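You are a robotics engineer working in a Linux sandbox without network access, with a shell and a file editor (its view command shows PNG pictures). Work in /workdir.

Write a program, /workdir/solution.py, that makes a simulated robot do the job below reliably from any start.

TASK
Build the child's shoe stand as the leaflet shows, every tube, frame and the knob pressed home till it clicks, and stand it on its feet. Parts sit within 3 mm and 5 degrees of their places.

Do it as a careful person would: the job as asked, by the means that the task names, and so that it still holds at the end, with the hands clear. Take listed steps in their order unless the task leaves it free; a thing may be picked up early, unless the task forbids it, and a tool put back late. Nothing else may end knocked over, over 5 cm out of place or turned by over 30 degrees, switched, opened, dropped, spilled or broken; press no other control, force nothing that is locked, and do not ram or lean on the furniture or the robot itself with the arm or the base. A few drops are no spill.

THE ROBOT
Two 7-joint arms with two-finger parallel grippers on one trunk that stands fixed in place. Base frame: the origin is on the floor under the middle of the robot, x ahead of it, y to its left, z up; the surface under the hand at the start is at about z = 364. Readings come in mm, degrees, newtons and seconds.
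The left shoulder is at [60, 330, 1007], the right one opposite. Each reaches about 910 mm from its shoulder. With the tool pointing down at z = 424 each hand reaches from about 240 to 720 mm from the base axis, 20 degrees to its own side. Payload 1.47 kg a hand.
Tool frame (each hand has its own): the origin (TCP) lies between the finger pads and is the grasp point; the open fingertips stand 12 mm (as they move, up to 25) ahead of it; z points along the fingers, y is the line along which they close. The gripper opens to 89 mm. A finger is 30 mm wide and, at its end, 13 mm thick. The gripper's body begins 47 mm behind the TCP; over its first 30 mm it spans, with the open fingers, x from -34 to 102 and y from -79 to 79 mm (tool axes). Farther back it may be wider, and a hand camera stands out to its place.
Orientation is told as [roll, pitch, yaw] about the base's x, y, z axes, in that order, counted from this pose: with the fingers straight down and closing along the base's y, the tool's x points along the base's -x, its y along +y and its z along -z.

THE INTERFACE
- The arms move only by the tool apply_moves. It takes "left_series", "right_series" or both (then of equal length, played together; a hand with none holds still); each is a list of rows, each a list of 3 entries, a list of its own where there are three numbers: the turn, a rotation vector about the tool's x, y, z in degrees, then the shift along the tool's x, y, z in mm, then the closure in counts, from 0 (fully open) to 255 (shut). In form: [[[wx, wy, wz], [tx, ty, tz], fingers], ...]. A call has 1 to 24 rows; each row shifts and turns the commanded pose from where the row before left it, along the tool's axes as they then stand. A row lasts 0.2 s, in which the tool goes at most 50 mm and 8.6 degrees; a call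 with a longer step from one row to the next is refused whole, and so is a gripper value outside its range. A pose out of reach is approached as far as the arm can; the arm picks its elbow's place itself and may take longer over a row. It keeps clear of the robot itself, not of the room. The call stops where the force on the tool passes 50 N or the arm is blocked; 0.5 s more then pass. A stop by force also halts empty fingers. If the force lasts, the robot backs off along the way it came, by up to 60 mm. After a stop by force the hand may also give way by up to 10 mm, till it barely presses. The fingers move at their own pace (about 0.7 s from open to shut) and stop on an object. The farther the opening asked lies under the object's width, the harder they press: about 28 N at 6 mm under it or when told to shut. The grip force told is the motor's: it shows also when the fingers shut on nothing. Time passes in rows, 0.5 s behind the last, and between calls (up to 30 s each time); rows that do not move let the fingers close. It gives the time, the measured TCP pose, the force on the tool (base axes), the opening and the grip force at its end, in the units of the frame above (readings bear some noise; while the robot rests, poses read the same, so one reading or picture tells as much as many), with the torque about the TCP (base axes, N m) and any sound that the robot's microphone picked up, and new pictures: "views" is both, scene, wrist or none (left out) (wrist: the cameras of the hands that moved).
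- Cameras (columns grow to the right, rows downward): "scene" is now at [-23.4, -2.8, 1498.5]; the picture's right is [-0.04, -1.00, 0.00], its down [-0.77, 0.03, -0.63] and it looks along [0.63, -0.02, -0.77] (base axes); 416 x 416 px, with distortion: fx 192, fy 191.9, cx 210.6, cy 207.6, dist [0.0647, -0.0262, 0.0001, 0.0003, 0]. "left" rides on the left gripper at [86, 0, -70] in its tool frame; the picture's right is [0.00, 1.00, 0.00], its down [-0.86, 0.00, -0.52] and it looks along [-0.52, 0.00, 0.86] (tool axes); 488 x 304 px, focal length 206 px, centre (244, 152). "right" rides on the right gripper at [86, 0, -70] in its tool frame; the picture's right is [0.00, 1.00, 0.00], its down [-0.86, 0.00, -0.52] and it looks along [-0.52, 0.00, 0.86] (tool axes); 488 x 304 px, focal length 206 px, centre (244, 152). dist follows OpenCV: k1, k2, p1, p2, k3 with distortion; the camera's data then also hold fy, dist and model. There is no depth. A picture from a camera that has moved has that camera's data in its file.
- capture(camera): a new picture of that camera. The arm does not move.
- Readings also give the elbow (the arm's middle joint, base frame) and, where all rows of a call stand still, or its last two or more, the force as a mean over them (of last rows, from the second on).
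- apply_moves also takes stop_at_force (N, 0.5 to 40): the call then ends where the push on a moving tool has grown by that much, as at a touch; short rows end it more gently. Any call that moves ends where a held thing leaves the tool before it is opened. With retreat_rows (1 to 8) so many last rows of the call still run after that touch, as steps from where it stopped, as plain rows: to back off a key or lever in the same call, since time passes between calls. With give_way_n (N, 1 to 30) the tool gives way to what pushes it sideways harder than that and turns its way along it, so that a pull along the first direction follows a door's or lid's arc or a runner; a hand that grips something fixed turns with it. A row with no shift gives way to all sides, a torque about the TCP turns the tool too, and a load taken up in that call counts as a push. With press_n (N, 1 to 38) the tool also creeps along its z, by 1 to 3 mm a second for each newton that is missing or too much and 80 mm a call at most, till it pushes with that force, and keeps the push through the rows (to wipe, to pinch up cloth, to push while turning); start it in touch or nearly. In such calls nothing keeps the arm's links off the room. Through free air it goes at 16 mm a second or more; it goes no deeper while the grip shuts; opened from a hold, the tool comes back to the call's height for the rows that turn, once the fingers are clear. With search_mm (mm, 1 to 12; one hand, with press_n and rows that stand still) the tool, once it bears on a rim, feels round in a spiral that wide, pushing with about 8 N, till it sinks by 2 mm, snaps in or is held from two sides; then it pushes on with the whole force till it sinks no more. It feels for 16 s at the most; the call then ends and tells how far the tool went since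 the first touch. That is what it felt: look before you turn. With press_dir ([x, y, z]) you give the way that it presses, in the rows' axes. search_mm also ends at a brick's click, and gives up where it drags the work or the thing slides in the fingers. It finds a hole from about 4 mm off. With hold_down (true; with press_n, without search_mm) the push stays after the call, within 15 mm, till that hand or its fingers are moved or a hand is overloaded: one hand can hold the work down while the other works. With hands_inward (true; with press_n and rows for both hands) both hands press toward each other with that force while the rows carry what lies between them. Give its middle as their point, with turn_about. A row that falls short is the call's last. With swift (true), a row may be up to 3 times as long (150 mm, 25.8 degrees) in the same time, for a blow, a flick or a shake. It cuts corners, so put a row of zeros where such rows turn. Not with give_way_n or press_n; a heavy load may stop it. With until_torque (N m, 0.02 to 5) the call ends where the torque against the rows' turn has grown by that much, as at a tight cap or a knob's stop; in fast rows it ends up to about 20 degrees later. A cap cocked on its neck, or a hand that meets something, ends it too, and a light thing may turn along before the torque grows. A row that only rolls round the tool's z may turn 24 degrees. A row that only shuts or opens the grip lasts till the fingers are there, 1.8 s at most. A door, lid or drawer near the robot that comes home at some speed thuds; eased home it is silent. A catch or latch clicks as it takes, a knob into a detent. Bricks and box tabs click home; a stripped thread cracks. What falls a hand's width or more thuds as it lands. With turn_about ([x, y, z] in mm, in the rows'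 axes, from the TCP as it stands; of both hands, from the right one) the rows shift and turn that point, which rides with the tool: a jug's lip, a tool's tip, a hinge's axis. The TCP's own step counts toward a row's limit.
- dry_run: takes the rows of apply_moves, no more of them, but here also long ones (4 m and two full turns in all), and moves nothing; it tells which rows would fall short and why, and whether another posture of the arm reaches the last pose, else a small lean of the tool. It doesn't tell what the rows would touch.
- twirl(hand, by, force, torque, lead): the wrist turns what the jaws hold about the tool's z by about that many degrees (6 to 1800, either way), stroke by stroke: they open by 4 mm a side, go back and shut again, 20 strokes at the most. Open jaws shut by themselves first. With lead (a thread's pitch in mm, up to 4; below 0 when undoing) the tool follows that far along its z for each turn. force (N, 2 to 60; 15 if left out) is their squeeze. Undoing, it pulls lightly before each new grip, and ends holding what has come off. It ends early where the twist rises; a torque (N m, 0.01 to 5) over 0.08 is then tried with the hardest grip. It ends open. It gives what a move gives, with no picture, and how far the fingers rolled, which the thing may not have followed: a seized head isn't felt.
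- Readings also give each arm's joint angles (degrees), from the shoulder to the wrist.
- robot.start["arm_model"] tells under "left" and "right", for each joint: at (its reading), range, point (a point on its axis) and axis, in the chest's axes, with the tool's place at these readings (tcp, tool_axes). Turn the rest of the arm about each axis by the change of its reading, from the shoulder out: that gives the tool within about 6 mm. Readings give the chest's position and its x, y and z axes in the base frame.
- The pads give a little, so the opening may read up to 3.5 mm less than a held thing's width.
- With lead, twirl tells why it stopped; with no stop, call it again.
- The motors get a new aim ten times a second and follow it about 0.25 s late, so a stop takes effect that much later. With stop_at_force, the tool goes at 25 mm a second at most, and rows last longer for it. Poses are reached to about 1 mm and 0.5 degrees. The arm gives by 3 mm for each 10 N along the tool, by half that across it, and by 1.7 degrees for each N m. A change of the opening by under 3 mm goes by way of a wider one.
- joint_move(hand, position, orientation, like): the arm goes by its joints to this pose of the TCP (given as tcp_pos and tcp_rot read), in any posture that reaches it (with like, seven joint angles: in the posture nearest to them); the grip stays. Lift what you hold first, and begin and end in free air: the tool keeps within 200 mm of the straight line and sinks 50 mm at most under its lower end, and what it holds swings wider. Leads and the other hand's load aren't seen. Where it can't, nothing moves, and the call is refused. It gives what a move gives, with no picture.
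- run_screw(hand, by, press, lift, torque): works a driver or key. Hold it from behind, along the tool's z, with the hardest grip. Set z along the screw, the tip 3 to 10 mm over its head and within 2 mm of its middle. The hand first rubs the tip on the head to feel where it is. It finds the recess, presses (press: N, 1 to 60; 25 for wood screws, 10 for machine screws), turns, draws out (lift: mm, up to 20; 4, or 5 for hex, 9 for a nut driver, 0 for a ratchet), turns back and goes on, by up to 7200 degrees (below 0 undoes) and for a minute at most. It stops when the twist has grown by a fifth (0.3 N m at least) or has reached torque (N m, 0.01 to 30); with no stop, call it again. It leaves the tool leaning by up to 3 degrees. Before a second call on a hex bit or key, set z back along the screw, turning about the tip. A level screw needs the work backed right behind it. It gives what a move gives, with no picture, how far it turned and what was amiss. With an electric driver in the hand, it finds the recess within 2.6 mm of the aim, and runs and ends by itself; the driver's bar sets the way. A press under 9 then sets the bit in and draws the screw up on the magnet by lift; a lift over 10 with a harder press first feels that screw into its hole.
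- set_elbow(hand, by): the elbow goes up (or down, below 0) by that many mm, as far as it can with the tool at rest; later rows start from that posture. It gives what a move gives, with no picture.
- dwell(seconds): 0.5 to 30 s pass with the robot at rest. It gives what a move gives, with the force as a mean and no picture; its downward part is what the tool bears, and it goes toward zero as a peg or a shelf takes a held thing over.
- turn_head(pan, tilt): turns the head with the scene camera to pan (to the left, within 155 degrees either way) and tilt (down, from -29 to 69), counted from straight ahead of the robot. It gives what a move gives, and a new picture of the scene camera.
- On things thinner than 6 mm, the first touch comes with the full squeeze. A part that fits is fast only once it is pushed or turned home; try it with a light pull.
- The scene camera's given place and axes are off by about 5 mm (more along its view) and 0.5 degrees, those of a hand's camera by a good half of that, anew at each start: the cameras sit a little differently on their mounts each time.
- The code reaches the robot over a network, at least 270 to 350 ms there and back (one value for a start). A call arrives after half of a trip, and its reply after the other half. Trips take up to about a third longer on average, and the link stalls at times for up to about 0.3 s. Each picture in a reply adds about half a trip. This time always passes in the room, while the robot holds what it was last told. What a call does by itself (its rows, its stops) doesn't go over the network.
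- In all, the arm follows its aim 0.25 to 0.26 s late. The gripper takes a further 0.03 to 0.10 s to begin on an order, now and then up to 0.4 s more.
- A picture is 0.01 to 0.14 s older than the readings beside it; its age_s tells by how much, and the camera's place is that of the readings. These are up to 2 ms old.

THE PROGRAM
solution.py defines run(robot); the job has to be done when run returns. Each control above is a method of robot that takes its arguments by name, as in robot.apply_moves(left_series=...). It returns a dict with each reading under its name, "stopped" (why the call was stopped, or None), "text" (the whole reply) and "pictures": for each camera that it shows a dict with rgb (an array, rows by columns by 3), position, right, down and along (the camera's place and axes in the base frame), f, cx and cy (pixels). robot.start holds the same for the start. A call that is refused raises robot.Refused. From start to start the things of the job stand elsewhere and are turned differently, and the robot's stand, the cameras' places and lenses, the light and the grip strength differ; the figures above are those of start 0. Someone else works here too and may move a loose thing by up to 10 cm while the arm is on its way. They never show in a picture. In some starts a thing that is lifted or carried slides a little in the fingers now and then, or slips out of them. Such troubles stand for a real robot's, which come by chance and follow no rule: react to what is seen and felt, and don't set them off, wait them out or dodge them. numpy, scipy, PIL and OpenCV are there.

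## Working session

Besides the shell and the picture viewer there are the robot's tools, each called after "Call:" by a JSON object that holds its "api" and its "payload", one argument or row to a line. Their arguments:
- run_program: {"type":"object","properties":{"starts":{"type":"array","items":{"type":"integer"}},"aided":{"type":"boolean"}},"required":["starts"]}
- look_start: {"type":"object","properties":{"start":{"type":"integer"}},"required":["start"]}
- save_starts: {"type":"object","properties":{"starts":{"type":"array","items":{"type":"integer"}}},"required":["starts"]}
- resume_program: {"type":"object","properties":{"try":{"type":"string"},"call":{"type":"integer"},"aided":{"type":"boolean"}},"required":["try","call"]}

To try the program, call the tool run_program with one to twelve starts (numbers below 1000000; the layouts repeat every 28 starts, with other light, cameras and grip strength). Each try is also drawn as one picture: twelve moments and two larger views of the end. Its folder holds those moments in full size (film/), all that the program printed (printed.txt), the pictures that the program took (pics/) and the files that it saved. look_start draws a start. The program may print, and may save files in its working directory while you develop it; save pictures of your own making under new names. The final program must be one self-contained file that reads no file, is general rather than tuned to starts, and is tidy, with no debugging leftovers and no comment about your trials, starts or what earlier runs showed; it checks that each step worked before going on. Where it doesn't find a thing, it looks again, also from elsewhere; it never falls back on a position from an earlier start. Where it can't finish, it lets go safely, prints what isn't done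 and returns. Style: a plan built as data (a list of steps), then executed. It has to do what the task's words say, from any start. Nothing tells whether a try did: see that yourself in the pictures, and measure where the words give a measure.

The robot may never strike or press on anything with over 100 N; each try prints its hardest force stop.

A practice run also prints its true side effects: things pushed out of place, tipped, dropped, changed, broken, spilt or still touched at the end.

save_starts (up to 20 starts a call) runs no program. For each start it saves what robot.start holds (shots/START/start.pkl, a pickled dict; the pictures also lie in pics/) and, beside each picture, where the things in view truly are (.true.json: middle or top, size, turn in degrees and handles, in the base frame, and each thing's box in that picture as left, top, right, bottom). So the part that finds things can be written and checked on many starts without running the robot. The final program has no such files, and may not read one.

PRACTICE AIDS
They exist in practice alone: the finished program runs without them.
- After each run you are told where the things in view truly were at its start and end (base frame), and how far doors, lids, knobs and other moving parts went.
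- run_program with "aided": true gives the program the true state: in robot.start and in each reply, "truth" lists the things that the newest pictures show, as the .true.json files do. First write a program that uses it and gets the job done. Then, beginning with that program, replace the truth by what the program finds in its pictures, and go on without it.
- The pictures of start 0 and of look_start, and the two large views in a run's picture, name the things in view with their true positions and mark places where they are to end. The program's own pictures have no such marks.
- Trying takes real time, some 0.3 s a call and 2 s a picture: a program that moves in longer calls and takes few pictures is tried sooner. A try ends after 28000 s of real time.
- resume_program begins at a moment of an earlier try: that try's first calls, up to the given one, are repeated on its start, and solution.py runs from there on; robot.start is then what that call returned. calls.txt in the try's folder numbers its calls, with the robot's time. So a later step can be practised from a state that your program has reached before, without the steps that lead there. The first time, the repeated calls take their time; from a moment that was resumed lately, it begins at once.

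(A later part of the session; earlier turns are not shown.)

```bash
cd /workdir && cat src/g_job.py
```

```text
# ------------------------------------------------------------------ the job

TUBE_GRIP = TUBE_LENGTH - 14        # where a tube is held, from its lower end
TUBE_OPENING, KNOB_OPENING, RAIL_OPENING = 38.0, 55.0, 50.0
KNOB_GRIP = 24.0
GOOD_GRASP = 34.0


class Job:
    def __init__(self, robot):
        self.link = Link(robot)
        self.arms = {name: Arm(self.link, name) for name in SIDE}
        self.bench = Bench()

    # ---------------------------------------------------------- moving about

    def travel(self, arm, goal, **options):
        """Takes a hand and its load to a pose, after the other hand has made way."""
        for other in self.arms.values():
            if other is not arm:
                self.park(other)
        boxes = self.bench.boxes(self.bench.piece(arm.load.name) if arm.load else ())
        arm.go(*find_way(arm.name, arm.aim, goal, arm.balls, boxes), **options)

    def park(self, arm):
        if gap(arm.pose, arm.rest)[0] < 10:
            return
        boxes = self.bench.boxes(self.bench.piece(arm.load.name) if arm.load else ())
        try:
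            arm.go(*find_way(arm.name, arm.aim, arm.rest, arm.balls, boxes), step=48, angle=8.4)
        except Trouble:
            arm.move(shifted(arm.aim, x=-40, z=max(40, 1180 - arm.aim[2, 3])))
            arm.swing(arm.rest)
        if not arm.load and max(abs(np.array(arm.reading("joint angles"))[[2, 4, 6]])) > 45:
            with contextlib.suppress(Trouble):
                arm.swing(arm.rest)

    def holder(self, name):
        return next((arm for arm in self.arms.values() if arm.holds and arm.load.name == name), None)

    def release(self, arm, opening, rise):
        arm.grip(closure_for(opening))
        arm.load = None
        arm.go(shifted(arm.aim, z=rise), step=25)

    # ---------------------------------------------------------- looking

    def look(self, arm):
        view = arm.look()
        if arm.holds and arm.load.name in self.bench.poses:
            self.bench.move(arm.load.name, arm.pose @ arm.load.pose)
        return view

    def overview(self, x=375, azimuth=0, tilt=52):
        """A view of the whole table, from the nearer empty hand held high."""
        arm = min(self.arms.values(), key=lambda arm: (arm.load is not None, abs(arm.pose[1, 3])))
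        self.travel(arm, tool_at([x, arm.side * 50, 1290], azimuth, tilt), step=48, angle=8.4)
        return arm.look()

    def rough_layout(self, view):
        found = {colour: search(view, colour, self.bench.z)[0] for colour in FRAMES}
        boards = sorted(search(view, "board", self.bench.z, count=2), key=lambda item: -item[1][1, 3])
        found.update(zip(SIDE, boards))
        if len(found) < 5 or min(score for score, _ in found.values()) < 0.06:
            return None
        return {name: pose for name, (_, pose) in found.items()}

    def survey(self):
        bench = self.bench
        for arm in self.arms.values():
            arm.swing(arm.rest)
        for elsewhere in ((), (450, 10, 50), (420, -10, 60)):
            scene = self.overview(*elsewhere)
            rough = self.rough_layout(scene)
            if rough:
                break
        else:
            raise Trouble("the frames and the boards were not all found")
        bench.poses = dict(rough)
        middle = (rough["left"][:3, 3] + rough["right"][:3, 3]) / 2
        all_views = []
        for arm in sorted(self.arms.values(), key=lambda arm: arm.eye is not scene.eye):
            views = []
            for x, y, distance, azimuth, tilt in ((70, 190, 400, 0, 31), (30, 60, 340, -85, 28),
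                                                  (30, 150, 340, 55, 25), (80, 130, 380, -20, 55)):
                self.travel(arm, tool_looking(middle + [x, arm.side * y, 0], distance, arm.side * azimuth, tilt),
                            step=48, angle=8.4)
                views.append(arm.look())
            for name, pose in bench.poses.items():
                if arm.side * (pose[1, 3] - middle[1]) > -100:
                    fit = bench.spot(views[0], name, pose[:3, 3], 130)
                    bench.poses[name] = fit.pose if fit else pose
            bench.calibrate(views)
            bench.read_stock(views, arm.name)
            all_views += views
        bench.near, bench.far, bench.sides, bench.leaflet = table_limits(
            scene, bench.z, middle[1], [box_corners(item) for item in bench.things()])
        self.note_knob(all_views)
        log({k: np.round(six(v)[[0, 1, 2, 5]], 1).tolist() for k, v in bench.poses.items()}, bench.near, bench.far, bench.sides, bench.leaflet)  # DEV

    def note_knob(self, views):
        """Looks for the knob on the boards; it counts as found where two views agree."""
        bench = self.bench
        fits = [bench.spot(view, "knob", bench.poses[board][:3, 3], 135) for view in views for board in SIDE]
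        poses = [fit.pose for fit in fits if fit]
        agreed = [pose for pose in poses if sum(gap(pose, other)[0] < 5 for other in poses) > 1]
        log('knobs', [np.round(p[:3, 3]).tolist() for p in poses])  # DEV
        if agreed or poses:
            bench.poses["knob"] = (agreed or poses)[0]

    def find(self, name):
        """Looks for a thing that is not where it was: there, then from above, then all over the table."""
        bench = self.bench
        places = [bench.poses[name][:3, 3]] if name in bench.poses else []

        def from_above():
            view = self.overview()
            for z in bench.levels(name):
                for _, pose in search(view, kind(name), z, (bench.near, bench.far + 80, *bench.sides), 2):
                    if bench.plausible(name, pose):
                        yield pose[:3, 3]

        sweep = [np.array([x, y, bench.z]) for y in np.linspace(bench.sides[0] + 170, bench.sides[1] - 170, 4)
                 for x in (bench.near + 110, bench.far - 130)]
        for place in itertools.chain(places, from_above(), sweep):
            arm = next((arm for arm in self.arms.values() if arm.load), self.arms["left" if place[1] > 0 else "right"])
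            for turned in (0, 50):
                azimuth = outward(arm.name, place) + arm.side * turned
                tools = [tool_looking(place, distance, azimuth, tilt)
                         for distance in (300, 360, 430) for tilt in (35, 45, 55, 65)]
                tool = next((tool for tool in tools if spare_reach(arm.name, tool) > 10
                             and room([tool], arm.balls, bench.boxes([name]), arm.name) > 25), None)
                if tool is None:
                    continue
                self.travel(arm, tool)
                fit = bench.spot(self.look(arm), name, place, 220)
                log('  find', name, place, fit and (six(fit.pose), fit.count, fit.share))  # DEV
                if fit:
                    return bench.move(name, fit.pose)
        raise Trouble(f"{NAMES[name]} was not found")

    def approach(self, name, choose):
        """Brings a hand to where choose() wants it, looks, and goes on till the thing stays put."""
        bench, sure = self.bench, False
        for _ in range(5):
            arm, hover, choice = choose()
            before = bench.poses[name]
            self.travel(arm, hover)
            shown = bench.update(self.look(arm), name)
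            if not shown and not sure:
                self.find(name)
            distance, turned = gap(before, bench.poses[name])
            if (shown or sure) and distance < 12 and turned < 5:
                return arm, choice
            sure = distance < 5 and turned < 2
        raise Trouble(f"{NAMES[name]} did not stay in place")

    def review(self):
        """Checks from above that no frame or board has been moved, and finds those that have."""
        bench, view = self.bench, self.overview()
        for name in [name for name in (*FRAMES, *SIDE) if name not in bench.built]:
            x, y = bench.poses[name][:2, 3]
            there = search(view, kind(name), bench.z, (x - 12, x + 12, y - 12, y + 12))[0][0]
            best, pose = search(view, kind(name), bench.z, (x - 130, x + 130, y - 130, y + 130))[0]
            log('  review', name, there, best, gap(pose, bench.poses[name])[0])  # DEV
            if best > 1.3 * there:
                if name in SIDE and abs(wrap(yaw_of(pose) - yaw_of(bench.poses[name]))) > 90:
                    pose = pose @ flat(0, 0, 0, 180)
                bench.poses[name] = pose
                self.find(name)

    # ---------------------------------------------------------- taking and pressing home

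    def take(self, arm, tool, load, pose):
        """Comes straight down on a part that lies at this pose, and grips it."""
        high = arm.pose[2, 3] - tool[2, 3]
        arm.settle(shifted(tool, z=high), within=1.0)
        if arm.press(high, 4, step=5) and arm.pose[2, 3] > tool[2, 3] + 4:
            arm.go(shifted(arm.aim, z=50))
            raise Trouble(f"something was in the way of the {arm.name} hand")
        opening = arm.opening
        arm.grip(SHUT)
        arm.load = load
        load.pose = inv(arm.pose) @ pose
        log('  took', load.name, arm.opening, six(inv(tool) @ arm.pose))  # DEV
        if not arm.holds:
            self.release(arm, opening, 60)
            raise Trouble(f"the {arm.name} hand did not get hold of {NAMES[load.name]}")
        load.pose[1, 3] -= (inv(arm.pose) @ tool)[1, 3]

    def press_home(self, arm, home, clear, forces):
        """Lowers the load, from so far over its home, till it clicks. Returns whether it did."""
        tool, heard = home @ inv(arm.load.pose), self.link.snaps()
        arm.settle(shifted(tool, z=clear))
        for force in forces:
            arm.press(arm.pose[2, 3] - tool[2, 3] + 4 + force, force)
            high = arm.pose[2, 3] - tool[2, 3]
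            log('  press', force, arm.pose[:3, 3] - tool[:3, 3], arm.force, arm.opening, self.link.snaps() - heard)  # DEV
            if self.link.snaps() > heard or not arm.holds or high < -8:
                break
            if high > 7:
                arm.move(arm.aim, rest=2, press_n=12, search_mm=7, press_dir=(-arm.aim[2, :3]).tolist())
                arm.aim = arm.pose
                log('  search', arm.pose[:3, 3] - tool[:3, 3], arm.force, self.link.snaps() - heard, self.link.state['text'][-250:])  # DEV
                if self.link.snaps() > heard or arm.pose[2, 3] - tool[2, 3] > 7:
                    break
        if self.link.snaps() == heard:
            arm.go(shifted(arm.pose, z=tool[2, 3] + clear + 5 - arm.pose[2, 3]), step=15)
        return self.link.snaps() > heard

    # ---------------------------------------------------------- frames

    def plan_frame(self, colour, goal):
        """A hand, a grasp and a way for a frame: to its goal, or else to where it can be gripped better."""
        bench = self.bench
        start, boxes = bench.poses[colour], bench.boxes([colour])
        for worst in (GOOD_GRASP, np.inf):
            plan = plan_carry(colour, start, goal, boxes, worst)
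            if plan:
                return plan, goal
            for place in itertools.islice(bench.free_places(colour, frame_balls(colour), start), 60):
                plan = plan_carry(colour, place, goal, boxes, worst - 2) and plan_carry(colour, start, place, boxes)
                if plan:
                    return plan, place
        raise Trouble(f"no way was found for {NAMES[colour]}")

    def see_load(self, arm):
        """Corrects how a frame lies in the fingers; returns the view."""
        view, name = arm.look(), arm.load.name
        fit = self.bench.fit([view], name, arm.pose @ arm.load.pose, FREE)
        if not fit.good(90, 0.7):
            slides = [rigid(turn([0, angle, 0]), [x, 0, 0]) for angle in range(-25, 26, 5) for x in (-10, 0, 10)]
            fit = max([fit] + [self.bench.fit([view], name, arm.pose @ slide @ arm.load.pose, FREE) for slide in slides],
                      key=lambda fit: fit.count * fit.share)
        log('  in hand', six(inv(arm.pose) @ fit.pose @ inv(arm.load.pose)), fit.count, fit.share, arm.opening)  # DEV
        if not arm.holds or not fit.good(60, 0.5):
            raise Trouble(f"{NAMES[name]} is not as it should be in the fingers")
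        arm.load.pose = inv(arm.pose) @ fit.pose
        self.bench.move(name, fit.pose)
        return view

    def carry_frame(self, colour, goal):
        """Takes a frame to just over its goal, laying it down on the way if need be."""
        bench = self.bench

        def choose():
            (hand, grasp, way), end = self.plan_frame(colour, goal)
            log('  plan', hand, grasp[:3, 3], heading(grasp[:3, 1]) + 90, np.degrees(np.arccos(-grasp[2, 2])), len(way), six(end))  # DEV
            self.arms[hand].closure = closure_for(BAR_OPENING)
            return self.arms[hand], shifted(bench.poses[colour], z=45) @ grasp, (grasp, way, end)

        for _ in range(3):
            arm, (grasp, way, end) = self.approach(colour, choose)
            pose = bench.poses[colour]
            self.take(arm, pose @ grasp, Load(colour, BAR, None, frame_balls(colour)), pose)
            way = [shifted(pose, z=way[1][2, 3] - way[0][2, 3])] + way[2:]
            arm.go(way[0] @ inv(arm.load.pose), step=20)
            self.see_load(arm)
            arm.go(*[step @ inv(arm.load.pose) for step in between(way, 30, 7)], step=50, angle=8)
            if end is goal:
                return arm
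            self.lay_down(arm, end)
        raise Trouble(f"{NAMES[colour]} could not be brought to its place")

    def lay_down(self, arm, pose):
        """Lays the frame that hovers over this place on the table."""
        colour = arm.load.name
        self.see_load(arm)
        arm.go(shifted(pose, z=10) @ inv(arm.load.pose))
        arm.press(16, 3)
        self.bench.poses[colour] = pose
        self.release(arm, BAR_OPENING, 70)
        if not self.bench.update(arm.look(), colour):
            self.find(colour)

    def lay_base(self):
        bench = self.bench
        site = bench.choose_site()
        self.lay_down(self.carry_frame("blue", site), site)
        if gap(bench.poses["blue"], site)[0] > 20:
            raise Trouble("the blue frame is not where it should lie")
        bench.built.append("blue")

    def fit_frame(self, colour):
        bench, below = self.bench, self.bench.built[-1]
        self.review()
        arm = self.carry_frame(colour, shifted(bench.poses["blue"], z=LEVEL[colour]))

        def home():
            return shifted(bench.poses["blue"], z=LEVEL[colour])

        for _ in range(5):
            if not bench.update(self.see_load(arm), below):
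                self.find(below)
            if gap(home(), shifted(arm.pose @ arm.load.pose, z=-FRAME_HOVER))[0] > 12:
                self.travel(arm, shifted(home(), z=FRAME_HOVER) @ inv(arm.load.pose))
            elif self.press_home(arm, home(), 17, (5, 10, 18)):
                break
        else:
            raise Trouble(f"{NAMES[colour]} did not click home")
        bench.poses[colour] = home()
        bench.built.append(colour)
        self.release(arm, BAR_OPENING, 70)
        bench.update(arm.look(), colour)

    # ---------------------------------------------------------- tubes

    def choose_tube(self, colour, socket):
        """(hand, board, hole, tool in the hole's axes) for the handiest tube of the socket's kind."""
        bench = self.bench
        width = HANDRAIL if socket == APEX else SHELF
        over = apply(bench.seat(colour, socket), [0, 0, TUBE_GRIP + 50])
        choices = []
        for hand, board, turned in itertools.product(SIDE, SIDE, (0, 30, -30, 60, -60)):
            for place in [place for place, there in bench.stock[board].items() if there == width]:
                top = apply(bench.hole(board, place), [0, 0, TUBE_GRIP])
                square = yaw_of(bench.poses[board]) + 90
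                azimuth = square + 180 * (abs(wrap(square - outward(hand, top))) > 90) + turned
                tilts = least_tilt(hand, [over]), least_tilt(hand, [top, top + [0, 0, 50]], azimuth)
                if all(tilts):
                    cost = max(tilts) + 0.3 * abs(turned) + 0.02 * SIDE[board] * top[1] + 25 * (hand != board) \
                        + 22 * ((board == "left") != (colour == "blue"))
                    choices.append((cost, hand, board, place, tool_at(top, azimuth, max(tilts))))
        for _, hand, board, place, tool in sorted(choices, key=lambda item: item[0]):
            if room([tool, shifted(tool, z=25), shifted(tool, z=50)], hand_balls(TUBE_OPENING), bench.boxes(), hand) > 1:
                return hand, board, place, inv(bench.hole(board, place)) @ tool
        raise Trouble("no tube is left within reach")

    def take_tube(self, colour, socket):
        """Draws a tube from a board; returns the hand that holds it."""
        bench = self.bench
        hand, board, place, tool = self.choose_tube(colour, socket)
        arm, width = self.arms[hand], bench.stock[board][place]
        arm.closure = closure_for(TUBE_OPENING)
        self.approach(board, lambda: (arm, shifted(bench.hole(board, place) @ tool, z=50), None))
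        pose = bench.hole(board, place)
        self.take(arm, pose @ tool, Load("tube", width, None, tube_balls(width)), pose)
        del bench.stock[board][place]
        arm.go(shifted(arm.aim, z=50), step=15)
        return arm

    def fit_upright(self, arm, colour, home, clear):
        """Presses a held tube or the knob home at a place on a frame."""
        bench = self.bench

        def aim():
            pose = bench.poses[colour] @ home
            tool = pose @ inv(arm.load.pose)
            spin = outward(arm.name, tool[:3, 3]) - heading(tool[:3, 1]) - 90
            return pose @ flat(0, 0, 0, spin)

        for _ in range(4):
            self.approach(colour, lambda: (arm, shifted(aim(), z=clear + 25) @ inv(arm.load.pose), None))
            if not arm.holds:
                raise Trouble(f"{NAMES[arm.load.name]} slipped from the fingers")
            if self.press_home(arm, aim(), clear, (10, 20)):
                return
        raise Trouble(f"{NAMES[arm.load.name]} did not click home")

    def fit_tube(self, colour, socket):
        arm = self.holder("tube") or self.take_tube(colour, socket)
        self.fit_upright(arm, colour, inv(self.bench.poses[colour]) @ self.bench.seat(colour, socket), 22)
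        self.bench.filled[colour].add(socket)
        self.release(arm, TUBE_OPENING, 45)

    # ---------------------------------------------------------- the knob

    def take_knob(self, home):
        bench = self.bench
        if "knob" not in bench.poses:
            self.find("knob")

        def grasp():
            cap = apply(bench.poses["knob"], [0, 0, KNOB_GRIP])
            places = [shifted(bench.poses["red"] @ home, z=KNOB_GRIP + 45)[:3, 3], cap]
            choices = [(tilt + 0.1 * abs(turned) + 0.02 * abs(cap[1] - SHOULDER[hand][1]), hand,
                        tool_at(cap, outward(hand, cap) + turned, tilt) @ rigid(None, [0, 0, -8]))
                       for hand in SIDE for turned in (0, 30, -30, 60, -60, 90, -90)
                       for tilt in range(least_tilt(hand, places, tilts=range(20, 60, 5)) or 60, 60, 5)]
            for _, hand, tool in sorted(choices, key=lambda item: item[0]):
                if spare_reach(hand, tool) > 10 and room([tool, shifted(tool, z=35), shifted(tool, z=70)],
                                                         hand_balls(KNOB_OPENING), bench.boxes(["knob"]), hand) > 3:
                    self.arms[hand].closure = closure_for(KNOB_OPENING)
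                    return self.arms[hand], shifted(tool, z=55), inv(bench.poses["knob"]) @ tool
            raise Trouble("the knob is out of reach")

        arm, tool = self.approach("knob", grasp)
        pose = bench.poses["knob"]
        self.take(arm, pose @ tool, Load("knob", KNOB_WIDTH, None, np.array([[0, 0, 15, 15.0]])), pose)
        arm.go(shifted(arm.aim, z=50), step=20)
        return arm

    def fit_knob(self):
        bench = self.bench
        home = flat(*SOCKETS[APEX], BOSS_HEIGHT["red"], 0)
        arm = self.holder("knob") or self.take_knob(home)
        self.fit_upright(arm, "red", home, 18)
        bench.poses["knob"] = bench.poses["red"] @ home
        bench.built.append("knob")
        self.release(arm, KNOB_OPENING, 45)

    # ---------------------------------------------------------- raising the stand

    def plan_raising(self):
        """The hand, its pose in front of the handrail, and its grasp in the blue frame's axes."""
        bench = self.bench
        base = bench.poses["blue"]
        way = raising_way(base, bench.standing_place())
        choices = []
        for hand, height, turned, tilt in itertools.product(SIDE, (190, 115), (0, 10, 20, 30, 40), (85, 95, 105, 112, 120)):
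            grasp = tool_at([*SOCKETS[APEX], height], 180 - SIDE[hand] * turned, tilt)
            spare = min(spare_reach(hand, way[-1] @ grasp), 45)
            if spare > 5:
                choices.append((0.4 * turned + 0.2 * abs(tilt - 100) + 25 * (height < 150) - 0.4 * spare, hand, grasp))
        for _, hand, grasp in sorted(choices, key=lambda item: item[0])[:40]:
            arm, ready = self.arms[hand], base @ grasp @ rigid(None, [0, 0, -70])
            approach = find_way(hand, arm.aim, ready, hand_balls(RAIL_OPENING), bench.boxes())
            if arm.can_follow(*approach, *[pose @ grasp for pose in way[::2]]):
                log('  raise', hand, grasp[:3, 3], heading(grasp[:3, 1]) + 90, np.degrees(np.arccos(-grasp[2, 2])))  # DEV
                return arm, ready, grasp
        raise Trouble("no hand can raise the stand")

    def see_stand(self):
        """Finds from above how the stand rests; returns whether it is on its feet."""
        bench, view = self.bench, self.overview()
        middle = apply(bench.poses["blue"], [0, 0, STAND_LENGTH / 2])
        attitudes = [flat(0, 0, 0, 0), rigid(turn([0, -90, 0]), [STAND_LENGTH / 2, 0, -FOOT])]
        points = frame_balls("blue")[:, :3]

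        def score(poses):
            return sum(np.minimum(view.sample(view.map(colour), view.project(
                (poses[:, None, :3, :3] @ (points + [0, 0, LEVEL[colour]])[None, :, :, None])[..., 0]
                + poses[:, None, :3, 3])), 0.4).mean(1) for colour in ("blue", "red"))

        along = heading(bench.poses["blue"][:3, 1]) - 90
        turned = np.array([flat(0, 0, bench.z, along + yaw) @ attitude for yaw in range(-30, 31, 6) for attitude in attitudes])
        batches = [shifted(turned, middle[0] + x, middle[1] + y) for x in range(-160, 161, 8) for y in range(-80, 81, 8)]
        poses, scores = np.vstack(batches), np.concatenate([score(batch) for batch in batches])
        log('  stand seen', scores.max(), six(poses[scores.argmax()]))  # DEV
        if scores.max() < 0.35:
            raise Trouble("the stand was not found on its feet or lying as it was built")
        bench.move("blue", poses[scores.argmax()])
        return lean_of(bench.poses["blue"]) > 45

    def raise_stand(self):
        bench = self.bench
        if self.see_stand():
            return
        self.find("red")
        for arm in self.arms.values():
            self.park(arm)
        arm, ready, grasp = self.plan_raising()
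        arm.closure = closure_for(RAIL_OPENING)
        self.travel(arm, ready)
        base = bench.poses["blue"]
        if arm.move(base @ grasp, step=5, stop_at_force=4):
            arm.go(ready)
            raise Trouble("something was in the way of the hand at the handrail")
        arm.grip(SHUT)
        arm.load = Load("red", HANDRAIL, inv(arm.pose) @ bench.poses["red"], np.zeros((0, 4)))
        if not arm.holds:
            raise Trouble("the hand did not get hold of the handrail")
        way = [pose @ flat(0, 0, LEVEL["red"], 0) for pose in raising_way(base, bench.standing_place())]
        arm.go(*[pose @ inv(arm.load.pose) for pose in way[1:]], step=30, angle=5.1)
        for _ in range(3):
            self.see_load(arm)
            if gap(bench.poses["red"], way[-1])[1] < 2.5:
                break
            arm.move(way[-1] @ inv(arm.load.pose), step=15, angle=3)
        arm.press(STAND_LIFT + 20, 3)
        log('  down', six(inv(way[-1]) @ arm.pose @ arm.load.pose), arm.force)  # DEV
        bench.move("red", shifted(way[-1], z=-STAND_LIFT))
        self.let_go(arm)
        if not self.see_stand():
            raise Trouble("the stand is not on its feet")

    def let_go(self, arm):
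        """Opens the fingers and draws them back along their own line."""
        arm.grip(closure_for(min(89, arm.load.width + 36)))
        arm.load = None
        arm.move(arm.aim @ rigid(None, [0, 0, -80]))

    # ---------------------------------------------------------- trouble

    def put_down(self, arm):
        """Brings a load down on the table, on a free place if it can get to one, and lets go."""
        bench, load = self.bench, arm.load
        pose = arm.pose @ load.pose
        with contextlib.suppress(Trouble):
            if load.name not in bench.built:
                for place in itertools.islice(bench.free_places(load.name, load.balls, pose), 25):
                    tool = shifted(place, z=FRAME_HOVER) @ inv(load.pose)
                    if spare_reach(arm.name, tool) > 5 and room([tool], arm.balls, bench.boxes([load.name]), arm.name) > 8:
                        self.travel(arm, tool)
                        break
        for _ in range(4):
            if arm.press(100, 3, step=5):
                break
        if load.name in bench.poses:
            bench.move(load.name, arm.pose @ load.pose)
            if load.name not in bench.built:
                bench.poses[load.name] = flat(*bench.poses[load.name][:2, 3], bench.z, yaw_of(bench.poses[load.name]))
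        self.let_go(arm)

    def recover(self, keep):
        """Takes the hands away; a tube or the knob may be kept in the fingers for another attempt."""
        for arm in self.arms.values():
            if arm.load:
                log('  recover', arm.load.name, arm.opening, six(arm.pose))  # DEV
                arm.look()  # DEV
            if arm.holds and not (keep and arm.load.name in ("tube", "knob")):
                self.put_down(arm)
            elif arm.load and not arm.holds:
                name = arm.load.name
                if name in self.bench.poses and name not in self.bench.built:
                    pose = arm.pose @ arm.load.pose
                    self.bench.poses[name] = flat(*pose[:2, 3], self.bench.z, yaw_of(pose))
                self.let_go(arm)
            self.park(arm)


NAMES = {"blue": "the blue frame", "white": "the white frame", "red": "the red frame", "knob": "the knob",
         "left": "the left board", "right": "the right board", "tube": "a tube"}
SOCKET_NAMES = ("a lower shelf tube", "the other lower shelf tube", "an upper shelf tube",
                "the other upper shelf tube", "a handrail tube")


def tube_steps(colour, order):
    return [(f"press {SOCKET_NAMES[i]} into {NAMES[colour]}", Job.fit_tube, (colour, socket))
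            for i, socket in enumerate(order)]


PLAN = [
    ("find the parts", Job.survey, ()),
    ("lay the blue frame in front", Job.lay_base, ()),
    *tube_steps("blue", (0, 1, 2, 3, APEX)),
    ("press the white frame on", Job.fit_frame, ("white",)),
    *tube_steps("white", (1, 0, 3, 2, APEX)),
    ("press the red frame on", Job.fit_frame, ("red",)),
    ("press the knob on", Job.fit_knob, ()),
    ("stand it on its feet", Job.raise_stand, ()),
]
ATTEMPTS = 4


def carry_out(job, action, arguments):
    """Does one step, again if need be. Returns what went wrong in the end, or None."""
    trouble = None
    for attempt in range(ATTEMPTS):
        try:
            action(job, *arguments)
            return None
        except Trouble as error:
            trouble = error
            log('TROUBLE', job.link.robot.n, error)  # DEV
        try:
            job.recover(keep=attempt < ATTEMPTS - 1)
        except Trouble as error:
            trouble = error
            log('TROUBLE in recovery', job.link.robot.n, error)  # DEV
    return trouble


def run(robot):
    job = Job(robot)
    for number, (text, action, arguments) in enumerate(PLAN):
        if dev_step(job, number, text): continue  # DEV
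        trouble = carry_out(job, action, arguments)
        if trouble:
            print(f"Stopped: {trouble}. Not done: " + "; ".join(step[0] for step in PLAN[number:]) + ".")
            return
    print("The shoe stand is built and stands on its feet.")
```

```bash
cd /workdir && cat dev/wrap.py dev/mk.py dev/ed.py dev/sum.sh dev/drop.py dev/t7.py dev/fell.py; ls runs | tail -40; ls bak
```

```text
import pickle,time,base64
STATE = __STATE__
T0=time.time()
LOG=open('log.txt','w')
def log(*a): print(*[np.round(x,2) if isinstance(x,(float,np.ndarray,np.floating)) else x for x in a],flush=True,file=LOG)
import warnings; warnings.simplefilter('ignore')
def six(T): return np.r_[T[:3,3],Rotation.from_matrix(T[:3,:3]).as_euler('xyz',degrees=True)]
np.set_printoptions(suppress=True,linewidth=200)
class Rec:
    def __init__(s,robot): s.r=robot; s.log=[]; s.start=robot.start; s.Refused=robot.Refused; s.n=0; s.first=0
    def __getattr__(s,name):
        f=getattr(s.r,name)
        def g(**k):
            s.n+=1
            r=f(**k); s.log.append((s.n,name,k,r))
            if 'heard' in r['text']: log('   #',s.n,[l for l in r['text'].split('\n') if 'heard' in l])
            if r.get('stopped') and 'as much as was asked' not in str(r['stopped']): log('   #',s.n,'STOP',r['stopped'])
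            return r
        return g
def dump(job,number):
    return dict(number=number,n=job.link.robot.n,bench=job.bench.__dict__,arms={h:(a.eye.__dict__,a.offset,a.closure) for h,a in job.arms.items()})
def dev_step(job,number,text):
    rec=job.link.robot
    if number==0 and STATE:
        st=pickle.loads(base64.b64decode(STATE)); rec.first=st['number']; rec.n=st['n']
        job.bench.__dict__.update(st['bench'])
        for h,(e,o,c) in st['arms'].items():
            a=job.arms[h]; a.eye.__dict__.update(e); a.offset=o; a.closure=c; a.aim=a.pose
    if number<rec.first: return True
    log('==',number,text,'call',rec.n,'t',job.link.state.get('clock'),round(time.time()-T0))
    pickle.dump(dump(job,number),open(f'state{rec.n}.pkl','wb'))
real_run=run
def run(robot):
    rec=Rec(robot)
    try: real_run(rec); log('end',rec.n,round(time.time()-T0))
    finally: pickle.dump(rec.log,open('log.pkl','wb'))
import sys,glob,base64
# mk.py wrapper [state.pkl]
src=''.join(open(f).read() for f in sorted(glob.glob('/workdir/src/*.py')))
w=open(sys.argv[1]).read()
w=w.replace('__STATE__',repr(base64.b64encode(open(sys.argv[2],'rb').read()).decode()) if len(sys.argv)>2 else 'None')
open('/workdir/solution.py','w').write(src+w)
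def sub(p,a,b,new):
    s=open(p).read(); i=s.index(a); j=s.index(b,i) if b else len(s); open(p,'w').write(s[:i]+new+s[j:])
def rep(p,a,b):
    s=open(p).read(); assert a in s,(p,a); open(p,'w').write(s.replace(a,b))
A,P,V,D,E,B,J=['/workdir/src/'+n+'.py' for n in 'a_core b_parts c_vision d_plan e_arm f_bench g_job'.split()]
for r in "$@"; do echo "$r $(grep -c "heard: snap" $r/log.txt) $(tail -1 $r/log.txt) | $(tail -1 $r/printed.txt | cut -c1-90)"; grep -E "TROUBLE|STOP|spotted|  search|heard: [^s]|, [^s].*'\]$" $r/log.txt | grep -v "^calib" | cut -c1-${W:-170} | head -${N:-8} | sed 's/^/      /'; done

# drop experiment: things are let go at a random point of their carry, then looked at
import random
class Dropped(Exception): pass
WORD={'white':'white','red':'red s','blue':'blue','knob':'knob','tube':'tube'}
def dropping(action,lo,hi):
    def step(job,*args):
        rng=random.Random(int(job.link.robot.start['left_tcp_pos'][0]*10)+job.link.robot.n)
        left=[rng.randint(lo,hi)]; real=job.link.call; info={}
        def call(name,**k):
            for arm in job.arms.values():
                rows=k.get(arm.name+'_series')
                if name=='apply_moves' and rows and arm.load and rows[0][2]==255:
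                    for i,r in enumerate(rows):
                        if norm(r[1])>1: left[0]-=1
                        if left[0]<0 or k.get('stop_at_force'): r[2]=110 if arm.load.name=='knob' else 170
                    if rows[-1][2]!=255:
                        if k.get('stop_at_force'): k={arm.name+'_series':[[[0,0,0],[0,0,0],rows[-1][2]]]}
                        real(name,**k); info['arm']=arm; arm.closure=rows[-1][2]; raise Dropped()
            return real(name,**k)
        job.link.call=call
        before=job.__dict__.setdefault('seen',[])
        try: action(job,*args)
        except Dropped: pass
        except Trouble as e: log('TROUBLE',e); return
        finally: job.link.call=real
        arm=info['arm']; name=arm.load.name; arm.load=None; arm.aim=arm.pose
        log('DROP',name,left[0],arm.pose[:3,3])
        if name in job.bench.poses: job.bench.poses[name]=flat(0,0,-500,0)
        try:
            arm.go(shifted(arm.aim,z=40)); arm.closure=0
            job.overview(); n0=job.link.robot.n
            c=[t for t in job.link.state['truth'] if WORD[name] in t['name'] and (name!='tube' or t.get('tilt',0)>4) and all(norm(np.subtract(t['centre'],b))>6 for b in before)]
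            log('FELL',n0,name,[(t['name'],t['centre'],t['yaw'],t.get('tilt')) for t in c])
            for t in c[:1]:
                before.append(t['centre']); place=np.array(t['centre'])
                if place[2]<700: continue
                arm=job.arms['left' if place[1]>0 else 'right']; arm.closure=0
                for az,tilts in ((0,(35,45,55)),(40,(65,55,75)),(-55,(60,50,40))):
                    tools=[tool_looking(place,d,outward(arm.name,place)+arm.side*az,tl) for d in (280,340,410) for tl in tilts]
                    tool=next((x for x in tools if spare_reach(arm.name,x)>10 and room([x],arm.balls,job.bench.boxes(),arm.name)>25),None)
                    if tool is not None: job.travel(arm,tool); arm.look(); log('VIEW',job.link.robot.n)
            pickle.dump(dump(job,-1),open(f'fell{n0}.pkl','wb'))
        except Trouble as e: log('TROUBLE',e)
    return step
def fake_knob(job):
    b=job.bench; b.poses['red']=shifted(b.poses['blue'],z=LEVEL['red'])
    if 'red' not in b.built: b.built.append('red')
    job.review=lambda:None
    arm=job.take_knob(flat(*SOCKETS[APEX],BOSS_HEIGHT['red'],0))
    job.travel(arm,shifted(b.poses['red']@flat(110,0,60,0),z=0)@flat(0,0,0,outward(arm.name,[540,0])-180-heading(inv(arm.load.pose)[:3,1])-90)@inv(arm.load.pose)); arm.press(5,3)
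def red(job):
    job.review=lambda:None
    job.fit_frame('red')
run0=run
def run(robot):
    if int(robot.start['left_tcp_pos'][0]*10)%2:
        PLAN[7:]=[('drop white',dropping(Job.fit_frame,3,22),('white',)),('drop red',dropping(lambda j:(j.carry_frame('red',shifted(j.bench.poses['blue'],z=282)),j.arms['left'].press(5,3),j.arms['right'].press(5,3)),3,22),()),('drop knob',dropping(fake_knob,3,18),())]
    else:
        PLAN[9:]=[*[('drop',dropping(Job.fit_tube,3,18),('white',s)) for s in (0,3,2,4)],('drop knob',dropping(fake_knob,3,18),())]
    run0(robot)
import sys,time; sys.path.insert(0,'/workdir/dev')
from fell import *
g=load_src(); six=g['six']; np.set_printoptions(suppress=True,precision=1,linewidth=200)
if 'v' in sys.argv: g['log']=print
for r,n0,name,t,b,views in cases(g):
    if name not in sys.argv[1:] or (name=='tube' and t[3]<50): continue
    if name=='tube': name='shelf' if 'shelf' in t[0] else 'handrail'
    b.poses={k:v for k,v in b.poses.items() if v[2,3]>0}; b.fallen={name:None}
    t0=time.time()
    mid=lambda p:g['apply'](p,[0,0,70]) if name in g['TUBE_WIDTH'] else g['apply'](p,[0,0,15])
    gs=b.guesses(views[0],name); rank=[round(np.linalg.norm(mid(p)[:2]-t[1][:2])) for p in gs]
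    f=b.spot_slanted(views[1:],name,np.array(t[1])+[15,-10,0])
    print(r,name,t[1:],'overview',rank,'fit',f and (f.count,round(f.share,2),mid(f.pose)-t[1],round(g['lean_of'](f.pose),1),round(g['heading'](f.pose[:3,2 if name in g['TUBE_WIDTH'] else 0]),1)),round(time.time()-t0,1))
import pickle,glob,re,sys,numpy as np,cv2
def load_src():
    g={'__name__':'sol'}
    src=''.join(open(f).read() for f in sorted(glob.glob('/workdir/src/*.py')))
    exec(compile(src,'sol','exec'),g); g['log']=lambda *a:None
    from scipy.spatial.transform import Rotation
    g['six']=lambda T:np.r_[T[:3,3],Rotation.from_matrix(T[:3,:3]).as_euler('xyz',degrees=True)]
    return g
def cases(g):
    for r in sorted(glob.glob('/workdir/runs/018_*')):
        L={n:(name,k,x) for n,name,k,x in pickle.load(open(r+'/log.pkl','rb'))}
        lines=open(r+'/log.txt').read().split('\n')
        for i,l in enumerate(lines):
            m=re.match(r'FELL (\d+) (\w+) (.*)',l)
            if not m: continue
            t=eval(m.group(3)); n0=int(m.group(1))
            if not t or t[0][1][2]<700: continue
            ns=[n0]
            for l2 in lines[i+1:]:
                if l2.startswith('VIEW'): ns.append(int(l2.split()[1]))
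                elif l2.startswith('=='): break
            try: st=pickle.load(open(f'{r}/fell{n0}.pkl','rb'))
            except FileNotFoundError: continue
            b=g['Bench'](); b.__dict__.update(st['bench']); eyes={}
            for h,(e,o,c) in st['arms'].items(): eyes[h]=g['Eye'](); eyes[h].__dict__.update(e)
            views=[]
            for n in ns:
                name,k,x=L[n]; h=k['camera']
                op=[L[j][2][h+'_opening'] for j in range(n,0,-1) if j in L and h+'_opening' in L[j][2]][0]
                views.append(g['View'](x['pictures'][h],eyes[h],op))
            yield r[-3:],n0,m.group(2),t[0],b,views
if __name__=='__main__':
    g=load_src(); rows=[]
    for r,n0,name,t,b,views in cases(g):
        if name not in sys.argv[1:]: continue
        ims=[cv2.cvtColor(v.rgb.astype(np.uint8),cv2.COLOR_RGB2BGR)[20:270,84:404] for v in views[1:]]
        ims+=[ims[0]*0]*(3-len(ims)); rows.append(np.hstack(ims)); print(r,n0,t)
    rows+=[rows[0]*0]*(len(rows)%2)
    cv2.imwrite('/tmp/a.png',np.vstack([np.hstack(rows[i:i+2]) for i in range(0,len(rows),2)]))
011_start201
011_start204
011_start205
011_start206
011_start210
011_start211
011_start213
011_start216
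011_start218
011_start219
011_start223
012_start282
012_start283
012_start284
012_start285
012_start287
012_start289
012_start294
012_start297
012_start300
012_start302
012_start303
012_start307
016_start287
017_start300
017_start409
017_start416
017_start50023
017_start50025
017_start700040
018_start400
018_start401
018_start402
018_start403
018_start404
018_start407
018_start413
018_start414
018_start416
018_start419
src_012
```

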